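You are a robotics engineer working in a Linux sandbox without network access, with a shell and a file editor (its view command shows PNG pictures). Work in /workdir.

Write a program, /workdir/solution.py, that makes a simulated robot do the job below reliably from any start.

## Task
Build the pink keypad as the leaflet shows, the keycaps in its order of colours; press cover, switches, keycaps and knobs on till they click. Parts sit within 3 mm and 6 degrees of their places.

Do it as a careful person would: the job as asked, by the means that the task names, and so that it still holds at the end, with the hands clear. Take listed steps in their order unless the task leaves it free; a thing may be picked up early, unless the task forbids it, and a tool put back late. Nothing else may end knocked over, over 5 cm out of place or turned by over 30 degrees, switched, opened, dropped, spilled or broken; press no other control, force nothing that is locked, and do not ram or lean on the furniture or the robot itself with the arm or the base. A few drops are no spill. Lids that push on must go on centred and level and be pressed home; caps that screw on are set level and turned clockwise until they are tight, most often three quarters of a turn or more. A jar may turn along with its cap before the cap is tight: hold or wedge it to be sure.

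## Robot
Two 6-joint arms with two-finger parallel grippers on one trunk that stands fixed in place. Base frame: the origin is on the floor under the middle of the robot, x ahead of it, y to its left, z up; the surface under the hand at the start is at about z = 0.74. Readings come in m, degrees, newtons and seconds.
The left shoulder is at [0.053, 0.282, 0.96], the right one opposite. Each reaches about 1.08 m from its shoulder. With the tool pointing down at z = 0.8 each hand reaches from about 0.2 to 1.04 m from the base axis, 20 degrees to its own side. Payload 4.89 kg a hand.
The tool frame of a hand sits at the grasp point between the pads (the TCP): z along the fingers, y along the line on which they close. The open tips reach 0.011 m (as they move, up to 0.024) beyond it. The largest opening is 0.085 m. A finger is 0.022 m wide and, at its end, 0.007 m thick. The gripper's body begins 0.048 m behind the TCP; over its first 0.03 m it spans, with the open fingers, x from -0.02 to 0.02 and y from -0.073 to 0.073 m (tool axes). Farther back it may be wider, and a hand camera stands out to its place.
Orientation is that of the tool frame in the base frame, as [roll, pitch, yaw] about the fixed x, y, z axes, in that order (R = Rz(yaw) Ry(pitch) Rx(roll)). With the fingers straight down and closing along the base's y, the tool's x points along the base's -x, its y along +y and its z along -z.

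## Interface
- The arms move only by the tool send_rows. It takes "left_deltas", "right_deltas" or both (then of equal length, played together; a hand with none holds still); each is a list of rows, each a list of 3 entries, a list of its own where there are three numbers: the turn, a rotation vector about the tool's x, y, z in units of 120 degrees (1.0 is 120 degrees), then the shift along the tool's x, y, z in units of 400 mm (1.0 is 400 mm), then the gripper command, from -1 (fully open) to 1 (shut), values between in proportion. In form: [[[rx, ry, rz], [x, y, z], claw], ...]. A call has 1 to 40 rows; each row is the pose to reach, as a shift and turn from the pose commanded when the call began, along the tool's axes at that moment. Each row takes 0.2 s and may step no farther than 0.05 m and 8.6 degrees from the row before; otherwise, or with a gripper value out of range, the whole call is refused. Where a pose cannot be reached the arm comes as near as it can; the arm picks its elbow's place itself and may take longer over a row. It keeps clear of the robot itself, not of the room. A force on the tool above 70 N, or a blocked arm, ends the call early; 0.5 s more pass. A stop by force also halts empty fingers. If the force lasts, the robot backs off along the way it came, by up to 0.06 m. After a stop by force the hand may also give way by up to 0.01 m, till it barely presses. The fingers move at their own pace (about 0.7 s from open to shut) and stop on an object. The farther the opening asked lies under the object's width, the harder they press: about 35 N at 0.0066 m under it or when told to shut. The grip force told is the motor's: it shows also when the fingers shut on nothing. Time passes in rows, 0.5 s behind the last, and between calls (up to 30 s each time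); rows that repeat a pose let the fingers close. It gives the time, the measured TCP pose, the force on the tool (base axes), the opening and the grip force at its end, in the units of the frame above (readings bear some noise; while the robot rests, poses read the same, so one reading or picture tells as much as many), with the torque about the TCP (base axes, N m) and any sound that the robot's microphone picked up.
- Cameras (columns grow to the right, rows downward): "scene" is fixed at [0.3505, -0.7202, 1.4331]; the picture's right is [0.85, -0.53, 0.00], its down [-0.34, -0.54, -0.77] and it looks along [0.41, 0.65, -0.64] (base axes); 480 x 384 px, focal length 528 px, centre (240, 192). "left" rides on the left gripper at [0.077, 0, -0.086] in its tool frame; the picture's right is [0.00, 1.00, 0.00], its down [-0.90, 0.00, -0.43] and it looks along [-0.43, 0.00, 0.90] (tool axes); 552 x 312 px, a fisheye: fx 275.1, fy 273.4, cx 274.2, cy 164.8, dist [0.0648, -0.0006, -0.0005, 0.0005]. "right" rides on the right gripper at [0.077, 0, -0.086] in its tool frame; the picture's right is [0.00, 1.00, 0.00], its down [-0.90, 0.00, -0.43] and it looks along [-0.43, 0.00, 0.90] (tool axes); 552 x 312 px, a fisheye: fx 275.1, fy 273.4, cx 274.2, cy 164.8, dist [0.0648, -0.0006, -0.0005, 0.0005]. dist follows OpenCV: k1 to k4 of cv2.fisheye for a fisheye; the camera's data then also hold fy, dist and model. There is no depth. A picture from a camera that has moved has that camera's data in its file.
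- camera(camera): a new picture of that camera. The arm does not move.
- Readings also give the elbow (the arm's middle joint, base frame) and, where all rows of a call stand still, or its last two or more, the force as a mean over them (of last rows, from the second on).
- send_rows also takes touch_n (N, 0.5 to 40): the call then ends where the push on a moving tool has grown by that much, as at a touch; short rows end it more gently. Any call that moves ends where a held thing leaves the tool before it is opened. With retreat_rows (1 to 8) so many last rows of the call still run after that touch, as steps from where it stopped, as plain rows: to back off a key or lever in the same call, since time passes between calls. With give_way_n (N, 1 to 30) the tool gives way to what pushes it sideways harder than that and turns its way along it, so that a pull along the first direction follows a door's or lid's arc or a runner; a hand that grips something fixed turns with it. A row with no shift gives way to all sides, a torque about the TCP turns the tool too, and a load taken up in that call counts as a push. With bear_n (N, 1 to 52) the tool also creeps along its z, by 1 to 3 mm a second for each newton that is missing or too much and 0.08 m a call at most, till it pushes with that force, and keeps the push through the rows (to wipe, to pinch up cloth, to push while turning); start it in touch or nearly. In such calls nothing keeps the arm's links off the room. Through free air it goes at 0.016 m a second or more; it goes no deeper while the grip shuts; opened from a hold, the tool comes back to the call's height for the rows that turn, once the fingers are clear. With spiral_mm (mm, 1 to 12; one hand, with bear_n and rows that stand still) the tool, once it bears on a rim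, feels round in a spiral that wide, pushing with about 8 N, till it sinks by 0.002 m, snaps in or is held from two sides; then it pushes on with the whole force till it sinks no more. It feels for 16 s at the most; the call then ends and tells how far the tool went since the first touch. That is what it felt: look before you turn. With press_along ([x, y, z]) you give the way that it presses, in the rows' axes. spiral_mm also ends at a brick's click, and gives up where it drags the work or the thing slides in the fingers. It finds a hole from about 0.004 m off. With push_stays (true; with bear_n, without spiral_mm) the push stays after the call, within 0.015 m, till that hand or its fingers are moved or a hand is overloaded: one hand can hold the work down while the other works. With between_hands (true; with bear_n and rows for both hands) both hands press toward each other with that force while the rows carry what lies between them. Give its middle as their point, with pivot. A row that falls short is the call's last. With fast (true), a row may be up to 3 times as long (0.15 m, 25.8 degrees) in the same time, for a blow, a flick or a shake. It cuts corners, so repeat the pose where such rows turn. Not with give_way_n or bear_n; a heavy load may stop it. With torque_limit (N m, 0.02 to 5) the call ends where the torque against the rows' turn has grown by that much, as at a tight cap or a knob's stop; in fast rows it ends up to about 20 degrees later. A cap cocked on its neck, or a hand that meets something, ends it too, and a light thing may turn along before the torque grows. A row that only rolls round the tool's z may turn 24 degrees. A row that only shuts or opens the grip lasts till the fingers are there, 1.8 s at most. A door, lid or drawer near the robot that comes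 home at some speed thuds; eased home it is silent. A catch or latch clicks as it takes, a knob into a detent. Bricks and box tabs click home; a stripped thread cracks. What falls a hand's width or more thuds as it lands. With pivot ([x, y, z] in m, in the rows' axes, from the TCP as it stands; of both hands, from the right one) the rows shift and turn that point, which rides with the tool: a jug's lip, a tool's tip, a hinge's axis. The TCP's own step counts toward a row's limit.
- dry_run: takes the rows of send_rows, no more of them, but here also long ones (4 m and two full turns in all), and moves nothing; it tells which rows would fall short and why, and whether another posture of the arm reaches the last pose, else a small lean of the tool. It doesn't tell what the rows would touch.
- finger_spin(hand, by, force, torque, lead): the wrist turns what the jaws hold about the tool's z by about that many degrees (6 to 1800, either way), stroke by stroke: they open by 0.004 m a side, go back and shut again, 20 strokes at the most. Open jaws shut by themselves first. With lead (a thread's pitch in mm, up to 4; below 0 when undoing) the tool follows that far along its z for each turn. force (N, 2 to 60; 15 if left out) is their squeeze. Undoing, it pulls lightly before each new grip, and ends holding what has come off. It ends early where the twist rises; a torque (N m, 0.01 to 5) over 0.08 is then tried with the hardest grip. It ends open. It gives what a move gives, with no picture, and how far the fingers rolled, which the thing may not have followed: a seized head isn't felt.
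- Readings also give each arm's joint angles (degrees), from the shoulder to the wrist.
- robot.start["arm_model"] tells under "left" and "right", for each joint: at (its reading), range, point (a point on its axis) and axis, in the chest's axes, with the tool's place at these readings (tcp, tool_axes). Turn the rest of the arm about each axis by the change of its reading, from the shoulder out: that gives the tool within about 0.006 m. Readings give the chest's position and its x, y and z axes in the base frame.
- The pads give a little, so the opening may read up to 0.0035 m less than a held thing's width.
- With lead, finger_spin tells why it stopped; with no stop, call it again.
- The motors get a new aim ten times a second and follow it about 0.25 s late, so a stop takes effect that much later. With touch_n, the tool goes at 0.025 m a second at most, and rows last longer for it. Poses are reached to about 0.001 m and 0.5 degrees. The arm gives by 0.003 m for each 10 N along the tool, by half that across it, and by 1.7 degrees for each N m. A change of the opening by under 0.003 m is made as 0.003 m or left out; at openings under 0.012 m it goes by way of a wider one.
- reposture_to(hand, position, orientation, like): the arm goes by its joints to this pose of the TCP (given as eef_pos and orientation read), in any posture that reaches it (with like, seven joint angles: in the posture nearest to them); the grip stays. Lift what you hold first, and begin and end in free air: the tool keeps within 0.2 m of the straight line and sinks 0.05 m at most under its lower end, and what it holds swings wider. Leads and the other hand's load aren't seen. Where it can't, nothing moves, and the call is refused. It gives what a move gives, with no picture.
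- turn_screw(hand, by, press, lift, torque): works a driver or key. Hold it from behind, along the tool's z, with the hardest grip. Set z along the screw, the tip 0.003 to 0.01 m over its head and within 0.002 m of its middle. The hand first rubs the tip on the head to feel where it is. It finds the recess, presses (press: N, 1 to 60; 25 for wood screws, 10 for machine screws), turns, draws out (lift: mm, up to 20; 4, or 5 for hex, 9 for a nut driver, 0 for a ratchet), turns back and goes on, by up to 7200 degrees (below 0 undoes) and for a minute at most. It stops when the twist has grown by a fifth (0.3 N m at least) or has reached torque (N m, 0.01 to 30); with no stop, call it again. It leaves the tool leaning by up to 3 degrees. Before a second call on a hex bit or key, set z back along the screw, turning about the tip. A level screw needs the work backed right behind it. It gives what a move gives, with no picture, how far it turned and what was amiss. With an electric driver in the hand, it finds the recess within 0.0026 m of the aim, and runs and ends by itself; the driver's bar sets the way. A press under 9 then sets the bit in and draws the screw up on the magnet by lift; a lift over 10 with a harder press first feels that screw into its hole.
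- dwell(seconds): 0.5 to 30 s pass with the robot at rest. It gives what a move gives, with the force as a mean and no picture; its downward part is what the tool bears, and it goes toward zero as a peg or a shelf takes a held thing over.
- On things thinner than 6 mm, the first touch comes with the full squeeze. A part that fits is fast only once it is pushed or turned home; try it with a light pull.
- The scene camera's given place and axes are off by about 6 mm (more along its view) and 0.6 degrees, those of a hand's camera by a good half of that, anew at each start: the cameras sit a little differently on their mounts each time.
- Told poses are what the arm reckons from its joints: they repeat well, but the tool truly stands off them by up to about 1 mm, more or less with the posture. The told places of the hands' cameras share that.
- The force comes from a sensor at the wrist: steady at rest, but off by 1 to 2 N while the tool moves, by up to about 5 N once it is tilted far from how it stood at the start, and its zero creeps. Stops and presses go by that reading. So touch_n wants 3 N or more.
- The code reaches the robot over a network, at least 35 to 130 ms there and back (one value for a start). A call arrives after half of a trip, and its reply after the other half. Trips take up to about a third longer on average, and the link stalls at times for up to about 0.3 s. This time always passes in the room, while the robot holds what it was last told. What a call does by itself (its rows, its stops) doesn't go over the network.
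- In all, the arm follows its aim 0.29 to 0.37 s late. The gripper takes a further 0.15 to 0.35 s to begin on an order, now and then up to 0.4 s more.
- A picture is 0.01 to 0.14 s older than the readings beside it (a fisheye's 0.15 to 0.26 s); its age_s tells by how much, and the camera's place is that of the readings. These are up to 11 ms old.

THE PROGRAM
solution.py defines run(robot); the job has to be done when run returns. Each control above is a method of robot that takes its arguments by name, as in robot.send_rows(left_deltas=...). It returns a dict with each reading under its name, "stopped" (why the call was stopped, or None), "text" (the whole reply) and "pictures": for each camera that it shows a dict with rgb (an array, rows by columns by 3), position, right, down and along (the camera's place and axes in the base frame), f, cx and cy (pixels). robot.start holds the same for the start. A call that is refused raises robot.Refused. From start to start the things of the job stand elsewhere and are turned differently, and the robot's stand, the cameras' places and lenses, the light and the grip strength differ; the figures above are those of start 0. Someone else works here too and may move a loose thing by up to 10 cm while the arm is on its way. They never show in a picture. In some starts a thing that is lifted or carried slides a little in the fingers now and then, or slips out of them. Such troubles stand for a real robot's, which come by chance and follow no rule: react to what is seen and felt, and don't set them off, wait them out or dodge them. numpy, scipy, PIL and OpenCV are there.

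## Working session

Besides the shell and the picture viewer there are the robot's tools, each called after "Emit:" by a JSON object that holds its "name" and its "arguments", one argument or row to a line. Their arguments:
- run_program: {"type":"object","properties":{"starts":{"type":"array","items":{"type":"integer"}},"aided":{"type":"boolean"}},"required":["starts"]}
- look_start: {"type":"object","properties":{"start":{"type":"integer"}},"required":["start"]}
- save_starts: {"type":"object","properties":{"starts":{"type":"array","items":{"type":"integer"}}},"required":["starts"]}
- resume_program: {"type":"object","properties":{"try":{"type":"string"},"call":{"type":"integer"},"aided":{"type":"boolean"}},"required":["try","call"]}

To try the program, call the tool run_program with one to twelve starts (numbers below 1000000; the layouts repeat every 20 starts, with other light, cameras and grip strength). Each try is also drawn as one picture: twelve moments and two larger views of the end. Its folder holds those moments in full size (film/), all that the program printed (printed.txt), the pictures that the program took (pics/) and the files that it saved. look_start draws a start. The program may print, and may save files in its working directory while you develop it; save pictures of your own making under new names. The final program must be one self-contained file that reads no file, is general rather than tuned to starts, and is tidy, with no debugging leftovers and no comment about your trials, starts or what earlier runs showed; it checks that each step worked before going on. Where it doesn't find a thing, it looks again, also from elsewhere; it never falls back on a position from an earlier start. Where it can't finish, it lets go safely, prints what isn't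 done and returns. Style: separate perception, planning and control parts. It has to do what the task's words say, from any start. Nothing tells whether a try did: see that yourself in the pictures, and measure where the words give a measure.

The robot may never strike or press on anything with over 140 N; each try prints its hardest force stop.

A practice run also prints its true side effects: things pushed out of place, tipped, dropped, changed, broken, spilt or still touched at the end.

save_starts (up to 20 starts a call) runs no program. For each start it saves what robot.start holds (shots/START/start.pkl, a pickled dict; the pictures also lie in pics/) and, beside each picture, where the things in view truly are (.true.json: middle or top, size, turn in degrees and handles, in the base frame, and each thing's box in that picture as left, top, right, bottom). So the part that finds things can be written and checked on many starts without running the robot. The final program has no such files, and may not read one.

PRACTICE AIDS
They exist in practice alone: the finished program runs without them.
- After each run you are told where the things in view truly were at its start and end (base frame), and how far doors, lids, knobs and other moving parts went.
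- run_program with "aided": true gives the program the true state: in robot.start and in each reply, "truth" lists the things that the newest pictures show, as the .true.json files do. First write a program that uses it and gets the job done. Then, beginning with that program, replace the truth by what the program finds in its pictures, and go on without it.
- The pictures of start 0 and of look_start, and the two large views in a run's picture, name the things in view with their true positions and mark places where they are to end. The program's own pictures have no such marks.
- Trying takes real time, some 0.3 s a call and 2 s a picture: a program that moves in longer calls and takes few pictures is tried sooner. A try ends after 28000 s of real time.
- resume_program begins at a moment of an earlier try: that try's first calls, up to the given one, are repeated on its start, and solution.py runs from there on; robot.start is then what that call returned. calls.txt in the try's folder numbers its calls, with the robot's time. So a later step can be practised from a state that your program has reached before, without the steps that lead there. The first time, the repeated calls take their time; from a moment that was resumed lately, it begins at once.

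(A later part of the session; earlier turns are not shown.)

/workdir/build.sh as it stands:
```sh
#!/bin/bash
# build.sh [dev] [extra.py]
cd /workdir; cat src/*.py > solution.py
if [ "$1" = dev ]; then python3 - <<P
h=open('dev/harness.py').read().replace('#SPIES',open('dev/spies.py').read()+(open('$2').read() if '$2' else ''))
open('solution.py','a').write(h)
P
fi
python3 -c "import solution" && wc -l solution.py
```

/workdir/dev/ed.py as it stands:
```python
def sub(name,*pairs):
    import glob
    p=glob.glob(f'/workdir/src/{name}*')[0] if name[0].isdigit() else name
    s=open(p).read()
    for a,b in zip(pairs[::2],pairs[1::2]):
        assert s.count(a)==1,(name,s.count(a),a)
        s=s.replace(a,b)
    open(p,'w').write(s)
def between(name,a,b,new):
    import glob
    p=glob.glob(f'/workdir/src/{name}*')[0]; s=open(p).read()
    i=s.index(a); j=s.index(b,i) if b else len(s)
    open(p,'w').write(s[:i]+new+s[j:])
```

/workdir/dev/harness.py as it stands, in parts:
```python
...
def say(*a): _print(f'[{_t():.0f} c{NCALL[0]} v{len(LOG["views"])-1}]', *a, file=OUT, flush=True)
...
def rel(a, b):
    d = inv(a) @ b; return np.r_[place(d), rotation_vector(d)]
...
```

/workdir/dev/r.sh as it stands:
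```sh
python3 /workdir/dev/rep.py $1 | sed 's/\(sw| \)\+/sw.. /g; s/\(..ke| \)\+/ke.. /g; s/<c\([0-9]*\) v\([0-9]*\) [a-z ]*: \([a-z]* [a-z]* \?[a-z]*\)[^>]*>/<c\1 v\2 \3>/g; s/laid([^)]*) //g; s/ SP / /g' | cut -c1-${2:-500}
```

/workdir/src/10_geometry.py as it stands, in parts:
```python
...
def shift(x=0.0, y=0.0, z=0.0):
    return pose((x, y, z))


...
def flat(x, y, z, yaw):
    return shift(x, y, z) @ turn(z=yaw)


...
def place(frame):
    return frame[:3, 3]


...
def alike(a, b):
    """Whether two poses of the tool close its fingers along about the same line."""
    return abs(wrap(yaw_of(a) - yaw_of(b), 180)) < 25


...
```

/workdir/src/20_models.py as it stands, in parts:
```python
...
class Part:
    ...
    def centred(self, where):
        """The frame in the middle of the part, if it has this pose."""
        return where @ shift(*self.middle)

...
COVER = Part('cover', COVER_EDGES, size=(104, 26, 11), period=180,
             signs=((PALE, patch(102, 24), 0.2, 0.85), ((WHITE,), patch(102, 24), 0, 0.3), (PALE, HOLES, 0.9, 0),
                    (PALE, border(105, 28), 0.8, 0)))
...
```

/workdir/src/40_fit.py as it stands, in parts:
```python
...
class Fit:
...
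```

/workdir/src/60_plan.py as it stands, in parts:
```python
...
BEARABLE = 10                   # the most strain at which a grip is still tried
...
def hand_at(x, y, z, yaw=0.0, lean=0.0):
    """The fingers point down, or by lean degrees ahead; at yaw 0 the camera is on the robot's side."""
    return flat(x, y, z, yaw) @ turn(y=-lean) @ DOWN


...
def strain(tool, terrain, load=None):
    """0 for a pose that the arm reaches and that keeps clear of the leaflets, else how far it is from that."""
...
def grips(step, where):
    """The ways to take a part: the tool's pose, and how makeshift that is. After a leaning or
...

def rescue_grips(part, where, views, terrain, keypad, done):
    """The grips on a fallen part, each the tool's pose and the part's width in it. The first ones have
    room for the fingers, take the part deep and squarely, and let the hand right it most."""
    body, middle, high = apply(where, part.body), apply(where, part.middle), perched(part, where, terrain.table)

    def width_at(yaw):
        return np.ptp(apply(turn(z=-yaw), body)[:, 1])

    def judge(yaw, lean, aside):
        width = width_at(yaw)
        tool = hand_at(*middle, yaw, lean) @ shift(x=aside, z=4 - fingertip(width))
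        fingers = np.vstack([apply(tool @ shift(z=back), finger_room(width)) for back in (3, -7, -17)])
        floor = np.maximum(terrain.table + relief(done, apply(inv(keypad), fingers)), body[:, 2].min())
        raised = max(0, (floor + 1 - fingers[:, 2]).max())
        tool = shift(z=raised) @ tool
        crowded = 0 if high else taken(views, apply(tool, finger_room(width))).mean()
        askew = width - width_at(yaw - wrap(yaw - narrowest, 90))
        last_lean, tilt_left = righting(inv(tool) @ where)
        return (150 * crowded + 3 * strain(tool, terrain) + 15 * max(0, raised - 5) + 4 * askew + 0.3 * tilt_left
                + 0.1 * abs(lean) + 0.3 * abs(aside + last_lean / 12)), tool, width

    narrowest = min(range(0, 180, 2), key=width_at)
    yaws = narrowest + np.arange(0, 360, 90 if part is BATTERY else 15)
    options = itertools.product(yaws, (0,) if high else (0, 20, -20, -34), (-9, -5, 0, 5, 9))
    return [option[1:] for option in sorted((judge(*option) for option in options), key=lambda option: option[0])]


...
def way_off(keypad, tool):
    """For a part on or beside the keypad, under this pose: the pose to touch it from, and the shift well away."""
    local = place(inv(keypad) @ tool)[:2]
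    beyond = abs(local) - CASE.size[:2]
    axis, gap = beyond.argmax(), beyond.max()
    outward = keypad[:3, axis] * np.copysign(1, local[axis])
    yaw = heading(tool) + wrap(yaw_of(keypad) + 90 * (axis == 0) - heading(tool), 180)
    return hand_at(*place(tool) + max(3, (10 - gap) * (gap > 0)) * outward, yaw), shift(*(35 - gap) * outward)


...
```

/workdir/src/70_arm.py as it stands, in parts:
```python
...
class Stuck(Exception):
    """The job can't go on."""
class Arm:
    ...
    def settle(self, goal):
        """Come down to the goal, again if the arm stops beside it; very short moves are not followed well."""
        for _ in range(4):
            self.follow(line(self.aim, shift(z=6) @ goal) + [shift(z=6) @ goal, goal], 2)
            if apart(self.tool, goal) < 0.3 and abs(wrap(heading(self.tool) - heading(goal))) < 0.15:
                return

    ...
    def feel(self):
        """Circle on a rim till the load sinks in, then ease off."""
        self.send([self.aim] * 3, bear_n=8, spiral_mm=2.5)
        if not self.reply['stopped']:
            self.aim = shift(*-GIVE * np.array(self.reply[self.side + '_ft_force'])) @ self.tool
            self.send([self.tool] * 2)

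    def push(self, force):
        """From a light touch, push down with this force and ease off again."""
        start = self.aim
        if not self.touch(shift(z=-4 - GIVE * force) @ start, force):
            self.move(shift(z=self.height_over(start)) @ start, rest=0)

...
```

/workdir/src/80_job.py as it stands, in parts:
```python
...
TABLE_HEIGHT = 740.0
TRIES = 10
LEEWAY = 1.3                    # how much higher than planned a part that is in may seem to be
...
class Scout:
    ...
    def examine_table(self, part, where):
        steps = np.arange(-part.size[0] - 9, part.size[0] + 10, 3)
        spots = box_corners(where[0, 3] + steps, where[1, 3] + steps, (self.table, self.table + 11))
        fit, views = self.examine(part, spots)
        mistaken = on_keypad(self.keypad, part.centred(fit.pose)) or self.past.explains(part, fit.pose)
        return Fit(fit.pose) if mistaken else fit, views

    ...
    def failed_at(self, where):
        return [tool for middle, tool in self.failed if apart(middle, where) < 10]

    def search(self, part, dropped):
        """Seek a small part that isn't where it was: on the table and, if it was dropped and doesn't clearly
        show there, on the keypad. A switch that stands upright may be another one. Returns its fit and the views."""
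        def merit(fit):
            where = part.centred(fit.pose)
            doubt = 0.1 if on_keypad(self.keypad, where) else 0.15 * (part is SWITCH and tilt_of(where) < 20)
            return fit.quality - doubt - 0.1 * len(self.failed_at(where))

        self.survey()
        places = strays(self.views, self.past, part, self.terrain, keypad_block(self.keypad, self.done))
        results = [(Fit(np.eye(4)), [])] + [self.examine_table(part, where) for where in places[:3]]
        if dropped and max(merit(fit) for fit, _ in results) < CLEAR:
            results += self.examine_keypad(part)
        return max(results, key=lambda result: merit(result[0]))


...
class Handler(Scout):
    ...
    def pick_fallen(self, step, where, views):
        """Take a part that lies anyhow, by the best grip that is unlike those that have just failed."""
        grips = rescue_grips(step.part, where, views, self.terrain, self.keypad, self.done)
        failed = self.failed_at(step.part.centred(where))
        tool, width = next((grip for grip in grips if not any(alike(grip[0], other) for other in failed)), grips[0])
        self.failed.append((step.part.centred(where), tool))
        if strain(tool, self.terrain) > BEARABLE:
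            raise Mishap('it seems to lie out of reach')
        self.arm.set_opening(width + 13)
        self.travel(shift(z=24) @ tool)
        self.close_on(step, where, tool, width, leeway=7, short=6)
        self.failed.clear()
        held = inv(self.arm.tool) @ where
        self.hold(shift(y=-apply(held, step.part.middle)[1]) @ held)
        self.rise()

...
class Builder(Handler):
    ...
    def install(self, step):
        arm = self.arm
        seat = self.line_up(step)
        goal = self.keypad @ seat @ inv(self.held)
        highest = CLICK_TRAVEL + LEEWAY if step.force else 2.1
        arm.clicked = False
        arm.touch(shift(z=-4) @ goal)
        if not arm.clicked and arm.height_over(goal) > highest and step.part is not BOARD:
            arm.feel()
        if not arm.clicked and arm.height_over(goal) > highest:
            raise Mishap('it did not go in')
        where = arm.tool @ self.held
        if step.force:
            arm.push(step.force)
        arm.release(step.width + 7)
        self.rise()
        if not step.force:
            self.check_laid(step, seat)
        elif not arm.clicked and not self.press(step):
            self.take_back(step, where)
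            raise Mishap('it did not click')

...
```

View /workdir/viz/a.png

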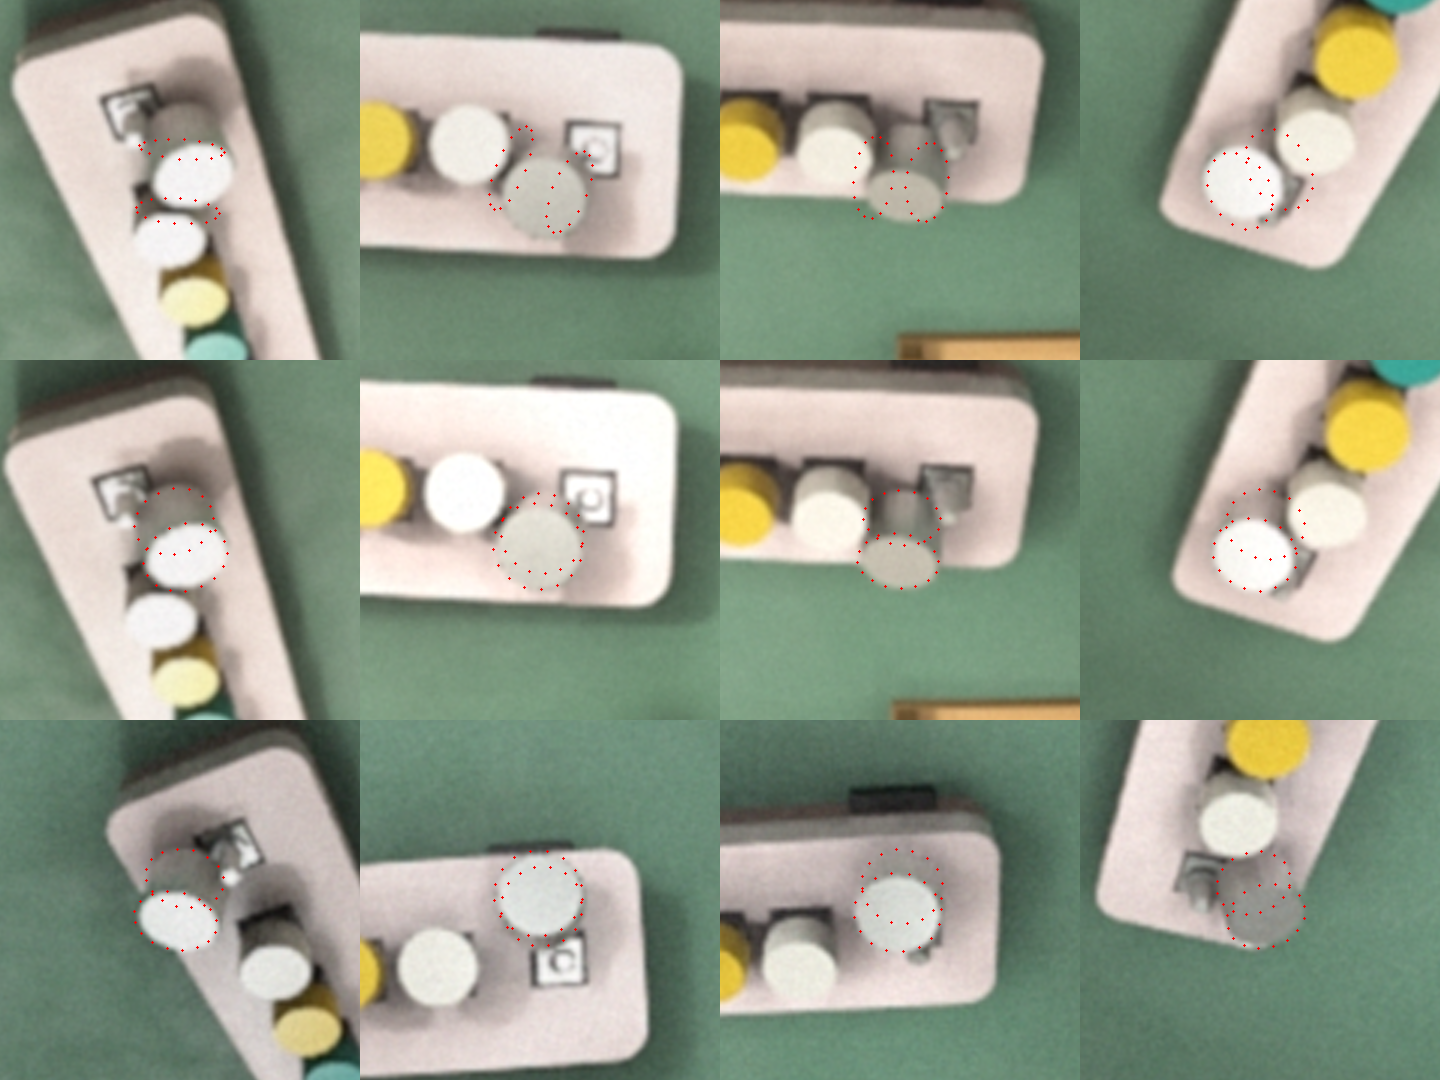

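```bash
cd /workdir && awk '/INJECT knob/{f=1} f' runs/037_start85/trace.txt | grep -vE "fit_fallen|strays|survey" | cut -c1-170 | head -30; echo; awk '/INJECT knob/{f=1} f' runs/037_start87/trace.txt | grep -vE "fit_fallen|strays|survey" | cut -c1-170 | head -34; grep TEXT runs/037*/trace.txt | cut -c1-250; for d in runs/0{29,31,33,35,36,37}*; do awk '/=== board/{f=1} /=== cover/{if(f)exit} f&&/touch foot|send .*(26|39|spiral)|press /' $d/trace.txt | tail -n +1 | grep -A6 "foot \(9\|10\)\." | grep -v "foot \(9\|10\)\.\|^--" | sed -E "s/.*touch foot ([-0-9.]+).*/\1/; s/.*send.*touch_n': ([0-9.]+).*(snap).*/P\1!/; s/.*send.*touch_n': ([0-9.]+).*/P\1/; s/.*spiral.*/SP/; s/.*press /press/" | tr '\n' ' '; echo -n "${d:14} | "; done
```

```text
[1133 c668 v182] !! INJECT knob
[1133 c668 v182] !! knob: injected
[1261 c732 v211] rescue_grips w 15.0 heading -4 lean 0 righting (0, np.float64(90.0)) mid [-9.   -0.   20.18]
[1261 c732 v211] !! knob: it seems to lie out of reach
[1415 c804 v244] rescue_grips w 19.5 heading -136 lean 0 righting (-58, np.float64(55.966592771251726)) mid [-5.   -0.   25.31]
[1426 c807 v244] !! INJECT miss
[1428 c808 v244]    send {'touch_n': 5} z 821.0 err [0.19 0.14 0.36] F [1.2, -0.7, 0.4] w 32.8 
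[1432 c810 v244] way_off [-71.  11.  72.] by [53. -2.  0.]
[1440 c814 v244]    send {'touch_n': 4.0} z 805.5 err [ 0.62 -0.1  -5.57] F [1.1, -1.0, 0.8] w 0.0 stop
[1444 c815 v244] !! knob: the fingers did not close on it
[1571 c878 v273] rescue_grips w 19.8 heading -2 lean 0 righting (-58, np.float64(62.300695883983046)) mid [ 5.    0.   20.07]
[1580 c880 v273]    send {'touch_n': 5} z 789.6 err [-0.16 -0.5  -0.26] F [0.7, -1.2, 0.5] w 33.2 
[1583 c882 v273] way_off [26. 22. 65.] by [42. -2.  0.]
[1594 c886 v273]    send {'touch_n': 4.0} z 793.0 err [0.17 0.25 0.16] F [0.9, -1.1, 0.5] w 0.0 
[1594 c886 v273] !! knob: the fingers did not close on it
[1698 c940 v298] rescue_grips w 15.1 heading -4 lean 0 righting (0, np.float64(90.0)) mid [-9.   -0.   20.18]
[1698 c940 v298] !! knob: it seems to lie out of reach
[1852 c1012 v331] rescue_grips w 20.4 heading 1 lean 0 righting (34, np.float64(89.81681097242867)) mid [ 9.    0.   20.05]
[1860 c1014 v331]    send {'touch_n': 5} z 790.5 err [ 0.15  0.4  -0.02] F [1.4, -0.6, 0.2] w 34.0 
[1864 c1016 v331] way_off [ 1. 19. 65.] by [45. -2.  0.]
[1874 c1020 v331]    send {'touch_n': 4.0} z 794.5 err [-0.16  0.27 -0.18] F [1.5, -1.0, 0.4] w 0.0 
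[1874 c1020 v331] !! knob: the fingers did not close on it
[2001 c1083 v360] rescue_grips w 19.4 heading 180 lean 0 righting (-58, np.float64(66.08870840641295)) mid [-9.   -0.   20.08]
[2008 c1085 v360]    send {'touch_n': 5} z 791.5 err [0.04 0.19 0.06] F [1.4, -0.8, 0.1] w 32.8 
[2012 c1087 v360] way_off [-22.  19.  67.] by [45. -2.  0.]
[2028 c1093 v360]    send {'touch_n': 4.0} z 795.1 err [ 0.12 -0.06  0.26] F [1.4, -0.9, 0.4] w 0.0 
[2028 c1093 v360] !! knob: the fingers did not close on it
[2135 c1147 v385] rescue_grips w 19.4 heading -2 lean 0 righting (-58, np.float64(6.188965241757434)) mid [-5.   -0.   20.58]
[2144 c1149 v385]    send {'touch_n': 5} z 788.0 err [ 0.26  0.05 -0.04] F [1.6, -0.6, -0.1] w 32.8 
[2148 c1151 v385] way_off [ 45. -22.  63.] by [-42.   2.  -0.]

[2182 c1258 v397] !! INJECT knob
[2182 c1258 v397] !! knob: injected
[2324 c1331 v430] rescue_grips w 15.3 heading -6 lean 0 righting (0, np.float64(90.0)) mid [-9.   -0.   20.18]
[2324 c1331 v430] !! knob: it seems to lie out of reach
[2467 c1403 v463] rescue_grips w 20.2 heading -3 lean 0 righting (-10, np.float64(2.658161785312029)) mid [-9.    0.   20.05]
[2473 c1404 v463] !! INJECT miss
[2474 c1405 v463]    send {'touch_n': 5} z 812.5 err [ 0.3  -0.36  0.02] F [0.1, -0.2, -0.1] w 33.6 
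[2478 c1407 v463] way_off [-79. -16.  66.] by [-47.  -3.  -0.]
[2486 c1411 v463]    send {'touch_n': 4.0} z 804.4 err [ 0.54 -0.07 -8.05] F [0.5, 0.1, 0.5] w 0.0 stop
[2490 c1412 v463] !! knob: the fingers did not close on it
[2610 c1475 v492] rescue_grips w 19.6 heading 6 lean 0 righting (-58, np.float64(122.0)) mid [-9.   -0.   20.07]
[2610 c1475 v492] !! knob: it seems to lie out of reach
[2755 c1548 v525] rescue_grips w 19.2 heading -3 lean 0 righting (-58, np.float64(122.0)) mid [-9.    0.   20.09]
[2755 c1548 v525] !! knob: it seems to lie out of reach
[2897 c1620 v558] rescue_grips w 22.0 heading 179 lean 0 righting (-58, np.float64(68.23916208525925)) mid [-9.   -0.   19.98]
[2904 c1622 v558]    send {'touch_n': 5} z 789.1 err [-0.03  0.57  0.03] F [0.3, -0.2, 0.5] w 34.9 
[2908 c1624 v558] way_off [19. 21. 65.] by [43.  3.  0.]
[2917 c1628 v558]    send {'touch_n': 4.0} z 792.8 err [ 0.27 -0.55  0.23] F [-0.1, 0.3, 0.2] w 0.0 
[2917 c1628 v558] !! knob: the fingers did not close on it
[3058 c1701 v591] rescue_grips w 19.8 heading 2 lean 0 righting (-58, np.float64(58.178912406552485)) mid [ 5.   -0.   24.93]
[3066 c1703 v591]    send {'touch_n': 5} z 788.3 err [-0.03  0.03 -0.37] F [0.5, -0.1, 0.3] w 32.3 
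[3070 c1705 v591] way_off [-21.  22.  59.] by [41.  3.  0.]
[3080 c1709 v591]    send {'touch_n': 4.0} z 787.3 err [-0.01  0.13 -0.41] F [0.5, -0.1, 0.0] w 0.0 
[3080 c1709 v591] !! knob: the fingers did not close on it
[3222 c1782 v624] rescue_grips w 19.6 heading -6 lean 0 righting (34, np.float64(56.00000423465533)) mid [-9.    0.   20.07]
[3222 c1782 v624] !! knob: it seems to lie out of reach
[3369 c1855 v657] rescue_grips w 19.5 heading -176 lean 0 righting (4, np.float64(1.482708761996826)) mid [ 9.   -0.   20.08]
[3375 c1857 v657]    send {'touch_n': 5} z 801.5 err [ 0.1  -0.63 -0.2 ] F [0.4, 0.0, 0.0] w 33.6 
[3378 c1859 v657] way_off [-79. -17.  64.] by [-46.  -3.  -0.]
[3386 c1863 v657]    send {'touch_n': 4.0} z 796.5 err [ 0.11 -0.92 -0.71] F [0.7, 0.0, 0.3] w 0.0 
[3386 c1863 v657] !! knob: the fingers did not close on it
[3466 c1909 v678] rescue_grips w 19.2 heading 34 lean 20 righting (-58, np.float64(102.0)) mid [-3.95  0.   22.97]
[3477 c1911 v678]    send {'touch_n': 5} z 767.9 err [-0.03 -0.04 -0.1 ] F [1.4, -0.9, -0.1] w 32.1 
[3490 c1917 v679]    send {'touch_n': 4.0} z 766.4 err [ 4.8  -0.25 -3.31] F [0.0, -2.4, -0.6] w 20.0 stop
runs/037_start85/trace.txt:[2476 c1302 v445] TEXT [614.9 381.8 816.2] -179.9 155.99823603186096 time: 2475.9 left_eef_pos: [0.4003, 0.4994, 1.0505] left_orientation: [179.9, 0.0, -180.0] left_ft_force: [0.3, -0.5, 0.7] left_torque: [0.05, 0.03, -0.01
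runs/037_start87/trace.txt:[387 c240 v70] TEXT [ 507.6 -105.8  821.6] 79.6 179.99999914622634 time: 386.9 left_eef_pos: [0.4001, 0.5, 1.0499] left_orientation: [180.0, 0.0, -179.9] left_ft_force: [-0.8, 0.1, -0.1] left_torque: [0.02, -0.09, 0.01] lef
runs/037_start87/trace.txt:[3606 c1979 v694] TEXT [ 681.2 -314.2  820.7] 5.59999999999999 179.68377237847776 time: 3605.8 left_eef_pos: [0.3996, 0.4995, 1.0502] left_orientation: [180.0, 0.0, -179.9] left_ft_force: [-1.3, 0.1, -1.1] left_torque: [-0.
runs/037_start89/trace.txt:[1214 c729 v204] TEXT [ 594.  -363.8  921.5] -64.1 173.70000000000002 time: 1214.0 left_eef_pos: [0.4, 0.5002, 1.0504] left_orientation: [-180.0, 0.0, -179.9] left_ft_force: [0.1, -0.8, 1.2] left_torque: [0.11, 0.02, -0.02]
runs/037_start89/trace.txt:[1217 c730 v204] TEXT [ 468.2 -411.5  984.9] 2.9000000000000044 170.09800014486677 time: 1217.2 left_eef_pos: [0.4, 0.5002, 1.0504] left_orientation: [-180.0, 0.0, -179.9] left_ft_force: [0.1, -1.4, 1.3] left_mean force: [-
50 | 51 | 52 | 53 | 54 | 55 | 56 | 57 | 58 | 59 | 1.46 P26! 0.26 66 | 1.52 P26! 0.02 67 | 1.32 P26! 0.03 68 | 1.41 P26! 0.11 69 | P39.0! pressTrue 12.20 0.75 -0.65 P6 0.15 -0.95 0.40 -0.90 P4.0 pressTrue 11.15 -0.15 -1.15 0.68 -0.52 0.59 -0.51 P6 16.62 pressTrue 16.39 70 | 1.62 P26! 0.32 71 | 1.24 P26! 0.04 73 | 1.55 P26! 0.25 75 | 1.77 P26! -1.23 76 | 0.72 P26! -0.48 77 | 1.54 P26! -0.06 78 | 2.25 P26 2.25 P39.0 pressFalse 1.57 P26 1.37 P39.0! pressTrue 79 | 2.24 P26 2.24 P39.0! pressTrue 102 | 1.21 P26! -0.09 108 | 2.11 P26! 0.11 80 | 1.63 P26! 0.52 81 | 1.11 P26! -0.29 82 | 1.61 P26! 0.41 83 | 1.63 P26 1.33 P39.0! pressTrue 84 | 1.93 P26! 0.63 85 | 1.97 P26 1.87 P39.0 pressFalse -11.13 2.58 P26! 0.58 85 | 2.05 P26! 0.36 86 | 2.31 P26 1.51 P4.0 P39.0 pressFalse 1.73 P26! 0.43 87 | 1.77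 P26! 0.27 88 | 1.88 P26! 0.38 89 | 1.99 P26! 0.09 90 | 
```

```bash
cd /workdir && grep -B8 -A8 "c729 v204\] TEXT" runs/037_start89/trace.txt | cut -c1-520; sed -n 1,99p src/55_leaflet.py
```

```text
[1180 c715 v204] rescue_grips w 19.9 heading 101 lean 0 righting (2, np.float64(2.4003462730629246)) mid [ 0.   -0.   20.06]
[1183 c716 v204] !! INJECT miss
[1184 c717 v204]    send {'touch_n': 5} z 811.1 err [ 0.09 -0.4   0.16] F [0.9, 0.4, 0.7] w 33.1 
[1188 c719 v204] way_off [100.  15.  63.] by [  1. -42.   0.]
[1194 c722 v204]    send {} z 816.2 err [-0.37 -0.8  -3.12] F [0.8, 0.4, 0.7] w 0.0 
[1197 c723 v204]    send {'touch_n': 4.0} z 802.0 err [-0.36 -1.1  -6.92] F [0.9, 0.9, 1.3] w 0.0 stop
[1201 c724 v204]    send {} z 802.4 err [ 0.03  0.94 -2.9 ] F [-0.9, -0.3, 6.3] w 0.0 
[1209 c727 v204] !! knob: the fingers did not close on it
[1214 c729 v204] TEXT [ 594.  -363.8  921.5] -64.1 173.70000000000002 time: 1214.0 left_eef_pos: [0.4, 0.5002, 1.0504] left_orientation: [-180.0, 0.0, -179.9] left_ft_force: [0.1, -0.8, 1.2] left_torque: [0.11, 0.02, -0.02] left_grip_width: 0.0852 left_grip_force: 0.0 left_joint angles: [-35.8, -22.8, 0.0, 121.5, 98.7, 90.0, -35.7] left_elbow: [-0.0691, 0.3179, 1.352] [-10.8, 13.1, 0.0, 108.5, 117.8, 84.9, 53.1]
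[1214 c729 v204]    send {} z 921.5 err [-9.88 -2.97 -0.92] F [0.8, 1.2, 0.5] w 85.2 
[1217 c730 v204] TEXT [ 468.2 -411.5  984.9] 2.9000000000000044 170.09800014486677 time: 1217.2 left_eef_pos: [0.4, 0.5002, 1.0504] left_orientation: [-180.0, 0.0, -179.9] left_ft_force: [0.1, -1.4, 1.3] left_mean force: [-0.02, -1.48, 1.12] left_torque: [0.21, 0.03, -0.03] left_grip_width: 0.0852 left_grip_force: 0.1 left_joint angles: [-35.8, -22.8, 0.0, 121.5, 98.7, 90.0, -35.7 [-16.1, -4.6, 0.0, 116.1, 102.1, 93.0, -18.7]
[1217 c730 v204]    send {} z 984.9 err [ -3.18 -16.5   -0.42] F [1.8, 0.7, 0.0] w 85.2 
[1217 c730 v204] !! knob: the arm fell short
[1238 c749 v213] survey 
[1238 c749 v213] strays 2 [array([ 802., -260.]), array([926., 104.])]
[1256 c757 v217] fit_fallen T q0.46 t90 true? at [ 805.38 -254.48  749.84]
[1256 c757 v217] rescue_grips w 22.7 heading 117 lean 0 righting (-58, np.float64(34.77802598461494)) mid [-9.   -0.   19.95]


# ---------------------------------------------------------------------------------------------
# Perception: the leaflet
# ---------------------------------------------------------------------------------------------

def colour_dots(view):
    """The small, strongly coloured spots on paper: their pixels and their colours."""
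    vivid = (norm(view.tones[..., :2], axis=2) > 0.3) & (view.clear() > 0)
    paper = cv2.blur((view.labels == WHITE).astype(np.float32), (41, 41)) > 0.2
    pixels, colours = [], []
    for colour in COLOURS[1:]:
        mask = (vivid & paper & (view.labels == LABEL_OF[colour])).astype(np.uint8)
        _, _, stats, middles = cv2.connectedComponentsWithStats(cv2.erode(mask, np.ones((2, 2), np.uint8)))
        dots = middles[1:][(stats[1:, 4] >= 5) & (stats[1:, 2:4].max(1) < 25)] - 0.5
        pixels += list(dots)
        colours += [colour] * len(dots)
    return np.array(pixels), colours


def keycap_rows(view):
    """Every way to read a row of dots as six keycaps: the colours, the first one's pixel, the pitch."""
    pixels, colours = colour_dots(view)
    for first, last in itertools.permutations(pixels, 2):
        for before, gaps in ((0, 5), (0, 4), (1, 4)):
            pitch = (last - first) / gaps
            slots = first + (np.arange(6)[:, None] - before) * pitch
            distances = norm(slots[:, None] - pixels, axis=2)
            row = tuple(colours[d.argmin()] if d.min() < 0.3 * norm(pitch) else 'white' for d in distances)
            if 6 < norm(pitch) < 30 and len(set(row)) == 6:
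                yield row, slots[0], pitch


def read_order(views):
    """The keycaps' colours from the end with the black tab on; None if the views leave it in doubt."""
    votes = Counter()
    for view in views:
        light = (view.smooth.max(2) + 1) * view.clear()
        for row, first, pitch in keycap_rows(view):
            spots = grid(-0.93 + np.array([-1.3, -0.2, 0.2, 1.3]), np.linspace(0.8, 1.5, 8), 0)[..., :2]
            seen = view.sample(light, first + spots @ [pitch, pitch[::-1] * [-1, 1]])
            if seen.all():
                votes[row] += max(0, 0.7 - (seen[1:3].max(0) / seen[[0, 3]].min(0)).min())
    (row, best), (_, second) = (votes.most_common(2) + [(None, 0)] * 2)[:2]
    return row if best > 0.25 + 3 * second else None


class Terrain:
    """How much room there is on the table, and where the leaflets stand, which lean back from their feet."""
    CELL = 5
    SLOPE = 2.3

    def __init__(self, views, table):
        self.table = table
        xs, self.ys = (np.arange(low, high, self.CELL) for low, high in WORK_AREA)
        self.points = grid(xs, self.ys, table)
        bare = np.any([view.chart(self.points, slant=68) == TABLE for view in views], axis=0)
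        _, regions = cv2.connectedComponents(np.uint8(bare), connectivity=4)
        bare = regions == np.bincount(regions[bare]).argmax()
        block = np.ones((150 // self.CELL + 1, 70 // self.CELL + 1), np.uint8)
        standing = (cv2.morphologyEx(np.uint8(~bare), cv2.MORPH_OPEN, block) > 0) & (bare.cumsum(0) > 20)
        standing[-1] = True
        self.feet = xs[standing.argmax(0)]
        self.outline = cv2.convexHull(np.float32(self.points[bare][:, :2]))
        self.free = bare
        for view in views:
            self.note(view)

    def note(self, view):
        self.free &= view.chart(self.points, slant=42) <= TABLE

    @property
    def room(self):
        return self.CELL * cv2.distanceTransform(np.uint8(self.free), cv2.DIST_L2, 5)

    def room_at(self, points):
        return View.sample(self.room, (points - self.points[0, 0])[:, 1::-1] / self.CELL)

    def foot(self, y, width):
        """The nearest x at which something tall stands within width of these y."""
        return np.interp(y, self.ys, minimum_filter1d(self.feet, 2 * width // self.CELL + 1))

    def holds(self, where, beyond=0):
        """Whether this pose lies over the table's mat, or at most so far beyond it, and clear of the leaflets."""
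        x, y, _ = place(where)
        return cv2.pointPolygonTest(self.outline, (x, y), True) > -beyond and x < self.foot(y, 5) + 10

    def intrusion(self, points):
        """How far these points reach into a margin along the wall behind the mat or round the leaflets."""
        x, y, z = np.reshape(points, (-1, 3)).T
        reach = np.where(z < self.table + 300, x + 12 - (z - self.table) / self.SLOPE, 0)
        depths = [min(most, (reach - self.foot(y, width)).max()) for width, most in ((0, np.inf), (5, 10), (10, 5))]
        return max(0.0, x.max() + 20 - self.outline[..., 0].max(), *depths)


def taken(views, points):
    """For each point, whether none of the views looks through it onto the bare table."""
    points = np.reshape(points, (1, -1, 3))
    return ~np.any([view.chart(points, slant=75) == TABLE for view in views], axis=0)[0]
```

```bash
cd /workdir && cat > /tmp/e.py <<'E'
import sys; sys.path.insert(0,'/workdir/dev')
from ed import *
sub('60','''    """For a part on or beside the keypad, under this pose: the pose to touch it from, and the shift well away."""''',
'''    """For a part on or beside the keypad, under this pose: the pose to touch it from, clear of the keys
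    and of the cover's edge, and the shift that takes it well away."""''',
'''    return hand_at(*place(tool) + max(3, (10 - gap) * (gap > 0)) * outward, yaw), shift(*(35 - gap) * outward)''',
'''    aside = next((lane - gap for lane in (-8.5, 10) if 3 < lane - gap < 10), 3)
    return hand_at(*place(tool) + aside * outward, yaw), shift(*(35 - gap) * outward)''',
'''def rescue_grips(''','''def within_reach(where, terrain):
    """Whether the fingers can come at a small thing that lies here."""
    return any(strain(hand_at(*place(where), yaw, lean) @ shift(z=-25), terrain) < BEARABLE
               for lean in (0, 20, -20, 34, -34) for yaw in range(0, 360, 30))


def rescue_grips(''',
'(0, 20, -20, -34), (-9','(0, 20, -20, 34, -34), (-9')
sub('80','TRIES = 10','TRIES = 16','- 0.1 * len(self.failed_at','- 0.06 * len(self.failed_at',
'''        results = [(Fit(np.eye(4)), [])] + [self.examine_table(part, where) for where in places[:3]]
''','''        places = [where for where in places if within_reach(where, self.terrain)]
        results = [(Fit(np.eye(4)), [])] + [self.examine_table(part, where) for where in places[:3]]
''',
'''        grips = rescue_grips(step.part, where, views, self.terrain, self.keypad, self.done)
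        failed = self.failed_at(step.part.centred(where))
        tool, width = next((grip for grip in grips if not any(alike(grip[0], other) for other in failed)), grips[0])
        self.failed.append((step.part.centred(where), tool))
''','''        grips = rescue_grips(step.part, where, views, self.terrain, self.keypad, self.done)
        failed = self.failed_at(step.part.centred(where))
        tool, width = min(grips, key=lambda grip: (strain(grip[0], self.terrain) > BEARABLE,
                                                   any(alike(grip[0], other) for other in failed)))
        self.failed.append((step.part.centred(where), tool))
''',
'''        where = arm.tool @ self.held
        if step.force:
            arm.push(step.force)
''','''        if step.force:
            arm.push(step.force)
            if not arm.clicked:
                arm.feel()
                arm.push(1.3 * step.force)
        where = arm.tool @ self.held
''')
E
python3 /tmp/e.py; cat > dev/x7.py <<'E'
_line_up = Builder.line_up
def _line_up2(self, step):
    seat = _line_up(self, step)
    if step.part is COVER and not hasattr(self, 'once'):
        self.once = True
        rng = np.random.default_rng(int(abs(self.arm.robot.start['pictures']['right']['rgb'].astype(int).sum())))
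        a = rng.uniform(0, 6.28); d = flat(.8 * np.cos(a), .8 * np.sin(a), 0, rng.uniform(-.3, .3)); say('!! INJECT', rel(np.eye(4), d)[[0, 1, 5]].round(1).tolist().__repr__().replace(' ', ''))
        self.keypad = self.keypad @ d
        self.arm.settle(shift(z=10) @ self.keypad @ seat @ inv(self.held))
    return seat
Builder.line_up = _line_up2
_co = Builder.carry_out
def _co2(self, step):
    if len(self.done) > 3: raise Stuck('enough')
    _co(self, step)
Builder.carry_out = _co2
E
./build.sh dev dev/x7.py
```

```text
2033 solution.py
```

Emit:
{"name": "run_program", "arguments": {
  "starts": [91,92,93,94,95,96],
  "aided": true
}}

```text
start 91: the program ran to its end; ended at 341 s after 195 calls; force stops 0; side effects: none; picture: runs/038_start91/film.png
truly, at the start (base frame, m): keypad case middle [0.601, 0.005, 0.75], turned -87.0 degrees; keypad battery middle [0.66, -0.158, 0.745], turned 5.0 degrees; keypad board middle [0.436, 0.02, 0.761], turned -148.0 degrees; keypad cover middle [0.517, 0.004, 0.746], turned -93.0 degrees; key switch middle [0.671, 0.139, 0.748], turned -177.0 degrees; white keycap middle [0.69, -0.1, 0.745], turned -84.0 degrees; key switch middle [0.545, 0.203, 0.748], turned 75.0 degrees; yellow keycap middle [0.676, -0.202, 0.745], turned 111.0 degrees; key switch middle [0.543, 0.31, 0.748], turned 8.0 degrees; teal keycap middle [0.739, -0.155, 0.745], turned 35.0 degrees; key switch middle [0.707, 0.002, 0.748], turned 61.0 degrees; purple keycap middle [0.54, -0.144, 0.745], turned -150.0 degrees; key switch middle [0.633, 0.229, 0.748], turned 56.0 degrees; red keycap middle [0.708, -0.262, 0.745], turned -47.0 degrees; key switch middle [0.488, 0.141, 0.748], turned 57.0 degrees; green keycap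 middle [0.55, -0.292, 0.745], turned 76.0 degrees
truly, at the end (base frame, m): keypad case middle [0.604, 0.007, 0.75], turned -86.0 degrees; keypad battery middle [0.606, 0.007, 0.75], turned -86.0 degrees; keypad board middle [0.606, 0.007, 0.766], turned -86.0 degrees; keypad cover middle [0.607, 0.007, 0.758], turned -86.0 degrees; key switch middle [0.603, 0.062, 0.766], turned -176.0 degrees; white keycap middle [0.69, -0.1, 0.745], turned -84.0 degrees; key switch middle [0.545, 0.203, 0.748], turned 75.0 degrees; yellow keycap middle [0.459, -0.195, 0.745], turned 108.0 degrees; key switch middle [0.543, 0.31, 0.748], turned 8.0 degrees; teal keycap middle [0.739, -0.155, 0.745], turned 35.0 degrees; key switch middle [0.707, 0.002, 0.748], turned 61.0 degrees; purple keycap middle [0.54, -0.144, 0.745], turned -150.0 degrees; key switch middle [0.633, 0.229, 0.748], turned 56.0 degrees; red keycap middle [0.708, -0.262, 0.745], turned -47.0 degrees; key switch middle [0.488, 0.141, 0.748], turned 57.0 degrees; green keycap middle [0.55, -0.292, 0.745], turned 76.0 degrees
Stopped because enough. Not done: switch, switch, switch, switch, switch, white keycap, yellow keycap, teal keycap, purple keycap, red keycap, green keycap, knob, knob.
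END done 4 real 269

start 92: the program ran to its end; ended at 410 s after 219 calls; force stops 0; side effects: none; picture: runs/038_start92/film.png
truly, at the start (base frame, m): keypad case middle [0.716, -0.181, 0.75], turned -86.0 degrees; keypad battery middle [0.823, -0.195, 0.745], turned 61.0 degrees; keypad board middle [0.609, -0.151, 0.761], turned 72.0 degrees; keypad cover middle [0.619, -0.178, 0.746], turned -89.0 degrees; key switch middle [0.663, 0.224, 0.748], turned -91.0 degrees; white keycap middle [0.502, -0.21, 0.745], turned -100.0 degrees; key switch middle [0.686, -0.005, 0.748], turned -138.0 degrees; yellow keycap middle [0.857, -0.4, 0.745], turned -6.0 degrees; key switch middle [0.722, 0.018, 0.748], turned -176.0 degrees; teal keycap middle [0.895, -0.423, 0.745], turned -29.0 degrees; key switch middle [0.619, 0.156, 0.748], turned -140.0 degrees; purple keycap middle [0.544, -0.322, 0.745], turned -21.0 degrees; key switch middle [0.488, -0.056, 0.748], turned 162.0 degrees; red keycap middle [0.833, -0.271, 0.745], turned 13.0 degrees; key switch middle [0.801, -0.097, 0.748], turned 169.0 degrees; green keycap middle [0.45, -0.327, 0.745], turned 41.0 degrees
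truly, at the end (base frame, m): keypad case middle [0.716, -0.18, 0.75], turned -87.0 degrees; keypad battery middle [0.719, -0.18, 0.75], turned -88.0 degrees; keypad board middle [0.719, -0.18, 0.766], turned -87.0 degrees; keypad cover middle [0.719, -0.18, 0.758], turned -87.0 degrees; key switch middle [0.716, -0.125, 0.766], turned -87.0 degrees; white keycap middle [0.502, -0.21, 0.745], turned -100.0 degrees; key switch middle [0.686, -0.005, 0.748], turned -138.0 degrees; yellow keycap middle [0.56, 0.005, 0.745], turned 40.0 degrees; key switch middle [0.722, 0.018, 0.748], turned -176.0 degrees; teal keycap middle [0.895, -0.423, 0.745], turned -29.0 degrees; key switch middle [0.619, 0.156, 0.748], turned -140.0 degrees; purple keycap middle [0.544, -0.322, 0.745], turned -21.0 degrees; key switch middle [0.488, -0.056, 0.748], turned 162.0 degrees; red keycap middle [0.833, -0.271, 0.745], turned 13.0 degrees; key switch middle [0.801, -0.097, 0.748], turned 169.0 degrees; green keycap middle [0.45, -0.327, 0.745], turned 41.0 degrees
Stopped because enough. Not done: switch, switch, switch, switch, switch, white keycap, yellow keycap, teal keycap, purple keycap, red keycap, green keycap, knob, knob.
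END done 4 real 296

start 93: the program ran to its end; ended at 334 s after 196 calls; force stops 0; side effects: none; picture: runs/038_start93/film.png
truly, at the start (base frame, m): keypad case middle [0.651, -0.122, 0.75], turned 90.0 degrees; keypad battery middle [0.604, -0.391, 0.745], turned -96.0 degrees; keypad board middle [0.553, 0.136, 0.75], turned -174.0 degrees; keypad cover middle [0.562, -0.108, 0.746], turned -92.0 degrees; key switch middle [0.759, 0.13, 0.748], turned 63.0 degrees; white keycap middle [0.789, -0.322, 0.745], turned -109.0 degrees; key switch middle [0.45, 0.046, 0.748], turned 19.0 degrees; yellow keycap middle [0.5, -0.101, 0.745], turned 123.0 degrees; key switch middle [0.629, 0.04, 0.748], turned -132.0 degrees; teal keycap middle [0.505, -0.224, 0.745], turned 63.0 degrees; key switch middle [0.772, -0.211, 0.748], turned 168.0 degrees; purple keycap middle [0.564, -0.294, 0.745], turned 163.0 degrees; key switch middle [0.725, -0.256, 0.748], turned -24.0 degrees; red keycap middle [0.655, -0.266, 0.745], turned -86.0 degrees; key switch middle [0.458, 0.158, 0.748], turned -7.0 degrees; green keycap middle [0.696, -0.299, 0.745], turned -137.0 degrees
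truly, at the end (base frame, m): keypad case middle [0.652, -0.122, 0.75], turned 91.0 degrees; keypad battery middle [0.649, -0.122, 0.75], turned -90.0 degrees; keypad board middle [0.649, -0.123, 0.766], turned 91.0 degrees; keypad cover middle [0.649, -0.122, 0.758], turned 90.0 degrees; key switch middle [0.759, 0.13, 0.748], turned 63.0 degrees; white keycap middle [0.789, -0.322, 0.745], turned -109.0 degrees; key switch middle [0.45, 0.046, 0.748], turned 19.0 degrees; yellow keycap middle [0.419, -0.04, 0.745], turned -59.0 degrees; key switch middle [0.65, -0.177, 0.766], turned -180.0 degrees; teal keycap middle [0.505, -0.224, 0.745], turned 63.0 degrees; key switch middle [0.772, -0.211, 0.748], turned 168.0 degrees; purple keycap middle [0.564, -0.294, 0.745], turned 163.0 degrees; key switch middle [0.725, -0.256, 0.748], turned -24.0 degrees; red keycap middle [0.655, -0.266, 0.745], turned -86.0 degrees; key switch middle [0.458, 0.158, 0.748], turned -7.0 degrees; green keycap middle [0.696, -0.299, 0.745], turned -137.0 degrees
Stopped because enough. Not done: switch, switch, switch, switch, switch, white keycap, yellow keycap, teal keycap, purple keycap, red keycap, green keycap, knob, knob.
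END done 4 real 229

start 94: the program ran to its end; ended at 354 s after 207 calls; force stops 0; side effects: none; picture: runs/038_start94/film.png
truly, at the start (base frame, m): keypad case middle [0.597, -0.106, 0.75], turned -90.0 degrees; keypad battery middle [0.608, -0.309, 0.745], turned 33.0 degrees; keypad board middle [0.71, 0.128, 0.762], turned 119.0 degrees; keypad cover middle [0.512, -0.144, 0.746], turned 93.0 degrees; key switch middle [0.448, -0.022, 0.748], turned -4.0 degrees; white keycap middle [0.381, -0.286, 0.745], turned 139.0 degrees; key switch middle [0.396, -0.098, 0.748], turned 125.0 degrees; yellow keycap middle [0.666, -0.018, 0.745], turned -54.0 degrees; key switch middle [0.393, 0.09, 0.748], turned 47.0 degrees; teal keycap middle [0.657, -0.158, 0.745], turned 76.0 degrees; key switch middle [0.712, -0.088, 0.748], turned -55.0 degrees; purple keycap middle [0.719, -0.317, 0.745], turned 67.0 degrees; key switch middle [0.434, 0.02, 0.748], turned 90.0 degrees; red keycap middle [0.394, -0.208, 0.745], turned -32.0 degrees; key switch middle [0.563, 0.139, 0.748], turned -51.0 degrees; green keycap middle [0.533, -0.28, 0.745], turned 146.0 degrees
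truly, at the end (base frame, m): keypad case middle [0.598, -0.107, 0.75], turned -90.0 degrees; keypad battery middle [0.6, -0.107, 0.75], turned -90.0 degrees; keypad board middle [0.6, -0.107, 0.766], turned -90.0 degrees; keypad cover middle [0.6, -0.107, 0.758], turned -90.0 degrees; key switch middle [0.601, -0.052, 0.766], turned -1.0 degrees; white keycap middle [0.381, -0.286, 0.745], turned 139.0 degrees; key switch middle [0.396, -0.098, 0.748], turned 125.0 degrees; yellow keycap middle [0.505, 0.075, 0.745], turned -51.0 degrees; key switch middle [0.393, 0.09, 0.748], turned 47.0 degrees; teal keycap middle [0.657, -0.158, 0.745], turned 76.0 degrees; key switch middle [0.712, -0.088, 0.748], turned -55.0 degrees; purple keycap middle [0.719, -0.317, 0.745], turned 67.0 degrees; key switch middle [0.434, 0.02, 0.748], turned 90.0 degrees; red keycap middle [0.394, -0.208, 0.745], turned -32.0 degrees; key switch middle [0.563, 0.139, 0.748], turned -51.0 degrees; green keycap middle [0.533, -0.28, 0.745], turned 146.0 degrees
Stopped because enough. Not done: switch, switch, switch, switch, switch, white keycap, yellow keycap, teal keycap, purple keycap, red keycap, green keycap, knob, knob.
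END done 4 real 267

start 95: the program ran to its end; ended at 351 s after 209 calls; force stops 0; side effects: none; picture: runs/038_start95/film.png
truly, at the start (base frame, m): keypad case middle [0.673, 0.029, 0.75], turned -93.0 degrees; keypad battery middle [0.785, -0.255, 0.745], turned -33.0 degrees; keypad board middle [0.59, 0.225, 0.75], turned -153.0 degrees; keypad cover middle [0.579, -0.034, 0.746], turned -86.0 degrees; key switch middle [0.456, 0.071, 0.748], turned 142.0 degrees; white keycap middle [0.762, -0.125, 0.745], turned -93.0 degrees; key switch middle [0.741, -0.013, 0.748], turned 89.0 degrees; yellow keycap middle [0.712, -0.295, 0.745], turned 11.0 degrees; key switch middle [0.747, 0.276, 0.748], turned -99.0 degrees; teal keycap middle [0.652, -0.244, 0.745], turned 42.0 degrees; key switch middle [0.588, -0.201, 0.748], turned 175.0 degrees; purple keycap middle [0.646, -0.201, 0.745], turned -171.0 degrees; key switch middle [0.5, -0.034, 0.748], turned 40.0 degrees; red keycap middle [0.727, -0.176, 0.745], turned -134.0 degrees; key switch middle [0.448, -0.026, 0.748], turned 20.0 degrees; green keycap middle [0.496, 0.006, 0.745], turned 13.0 degrees
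truly, at the end (base frame, m): keypad case middle [0.673, 0.027, 0.75], turned -93.0 degrees; keypad battery middle [0.676, 0.027, 0.75], turned -93.0 degrees; keypad board middle [0.676, 0.027, 0.766], turned -93.0 degrees; keypad cover middle [0.676, 0.027, 0.758], turned -93.0 degrees; key switch middle [0.456, 0.071, 0.748], turned 142.0 degrees; white keycap middle [0.762, -0.125, 0.745], turned -93.0 degrees; key switch middle [0.741, -0.013, 0.748], turned 89.0 degrees; yellow keycap middle [0.475, -0.125, 0.745], turned 15.0 degrees; key switch middle [0.747, 0.276, 0.748], turned -99.0 degrees; teal keycap middle [0.652, -0.244, 0.745], turned 42.0 degrees; key switch middle [0.679, 0.082, 0.766], turned 177.0 degrees; purple keycap middle [0.646, -0.201, 0.745], turned -171.0 degrees; key switch middle [0.5, -0.034, 0.748], turned 40.0 degrees; red keycap middle [0.727, -0.176, 0.745], turned -134.0 degrees; key switch middle [0.448, -0.026, 0.748], turned 20.0 degrees; green keycap middle [0.496, 0.006, 0.745], turned 13.0 degrees
Stopped because enough. Not done: switch, switch, switch, switch, switch, white keycap, yellow keycap, teal keycap, purple keycap, red keycap, green keycap, knob, knob.
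END done 4 real 243

start 96: the program ran to its end; ended at 316 s after 192 calls; force stops 0; side effects: none; picture: runs/038_start96/film.png
truly, at the start (base frame, m): keypad case middle [0.612, -0.15, 0.75], turned -90.0 degrees; keypad battery middle [0.538, -0.295, 0.745], turned -9.0 degrees; keypad board middle [0.433, -0.066, 0.75], turned -135.0 degrees; keypad cover middle [0.446, -0.163, 0.746], turned 39.0 degrees; key switch middle [0.55, 0.098, 0.748], turned -122.0 degrees; white keycap middle [0.534, -0.379, 0.745], turned -136.0 degrees; key switch middle [0.597, 0.075, 0.748], turned -178.0 degrees; yellow keycap middle [0.604, -0.015, 0.745], turned -120.0 degrees; key switch middle [0.434, 0.117, 0.748], turned -109.0 degrees; teal keycap middle [0.605, -0.347, 0.745], turned 123.0 degrees; key switch middle [0.672, -0.242, 0.748], turned -140.0 degrees; purple keycap middle [0.71, -0.409, 0.745], turned -159.0 degrees; key switch middle [0.681, -0.158, 0.748], turned -148.0 degrees; red keycap middle [0.479, -0.443, 0.745], turned 134.0 degrees; key switch middle [0.655, 0.099, 0.748], turned -87.0 degrees; green keycap middle [0.721, -0.365, 0.745], turned 109.0 degrees
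truly, at the end (base frame, m): keypad case middle [0.613, -0.149, 0.75], turned -90.0 degrees; keypad battery middle [0.616, -0.149, 0.75], turned -89.0 degrees; keypad board middle [0.616, -0.149, 0.766], turned -90.0 degrees; keypad cover middle [0.616, -0.149, 0.758], turned -90.0 degrees; key switch middle [0.55, 0.098, 0.748], turned -122.0 degrees; white keycap middle [0.534, -0.379, 0.745], turned -136.0 degrees; key switch middle [0.597, 0.075, 0.748], turned -178.0 degrees; yellow keycap middle [0.401, 0.04, 0.745], turned -170.0 degrees; key switch middle [0.434, 0.117, 0.748], turned -109.0 degrees; teal keycap middle [0.605, -0.347, 0.745], turned 123.0 degrees; key switch middle [0.672, -0.242, 0.748], turned -140.0 degrees; purple keycap middle [0.71, -0.409, 0.745], turned -159.0 degrees; key switch middle [0.681, -0.158, 0.748], turned -148.0 degrees; red keycap middle [0.479, -0.443, 0.745], turned 134.0 degrees; key switch middle [0.616, -0.094, 0.766], turned 91.0 degrees; green keycap middle [0.721, -0.365, 0.745], turned 109.0 degrees
Stopped because enough. Not done: switch, switch, switch, switch, switch, white keycap, yellow keycap, teal keycap, purple keycap, red keycap, green keycap, knob, knob.
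END done 4 real 210
```

```bash
cd /workdir && for d in runs/038*; do awk '/INJECT/{f=1} /=== cover/{exit} f' $d/trace.txt | grep -vE "settle|'touch_n': 4.0" | cut -d']' -f2- | cut -c1-150; echo; done
```

```text
 !! INJECT [-0.7,0.3,0.3]
 touch foot 2.13 over seat
    send {'touch_n': 26} z 777.5 err [ -0.02  -0.3  -16.5 ] F [0.0, -0.2, 0.3] w 51.9 stop
 touch foot 1.63 over seat
    send {'bear_n': 8, 'spiral_mm': 2.5} z 776.2 err [-0.68 -3.06  1.3 ] F [-0.7, 6.7, 7.5] w 51.9  the right tool went since the first touch: [0.0026
    send {'touch_n': 33.800000000000004} z 774.5 err [ -0.45   0.09 -19.2 ] F [1.0, -0.1, 0.6] w 51.9 stop heard: snap
 touch foot -1.37 over seat

 !! INJECT [-0.3,0.7,-0.1]
 touch foot 1.60 over seat
    send {'touch_n': 26} z 774.7 err [ -0.21  -0.15 -15.6 ] F [-0.9, 1.1, -0.5] w 52.0 stop heard: snap
 touch foot 0.20 over seat

 !! INJECT [-0.0,-0.8,-0.1]
 touch foot 1.62 over seat
    send {'touch_n': 26} z 775.4 err [  0.11   0.21 -15.6 ] F [0.2, 0.1, 0.7] w 52.1 stop heard: snap
 touch foot 0.22 over seat

 !! INJECT [0.4,0.7,-0.2]
 touch foot 2.05 over seat
    send {'touch_n': 26} z 775.2 err [  0.1   -0.9  -14.79] F [-0.3, 0.2, 1.0] w 52.2 stop heard: snap
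 touch foot -0.15 over seat

 !! INJECT [0.4,0.7,0.1]
 touch foot 2.46 over seat
    send {'touch_n': 26} z 776.2 err [  0.26  -0.62 -15.49] F [0.3, -0.2, 0.7] w 52.0 stop heard: snap
 touch foot 0.96 over seat

 !! INJECT [-0.5,0.6,0.1]
 touch foot 1.80 over seat
    send {'touch_n': 26} z 775.1 err [ -0.     0.07 -15.6 ] F [-0.2, 1.2, 1.0] w 52.1 stop heard: snap
 touch foot 0.40 over seat
```

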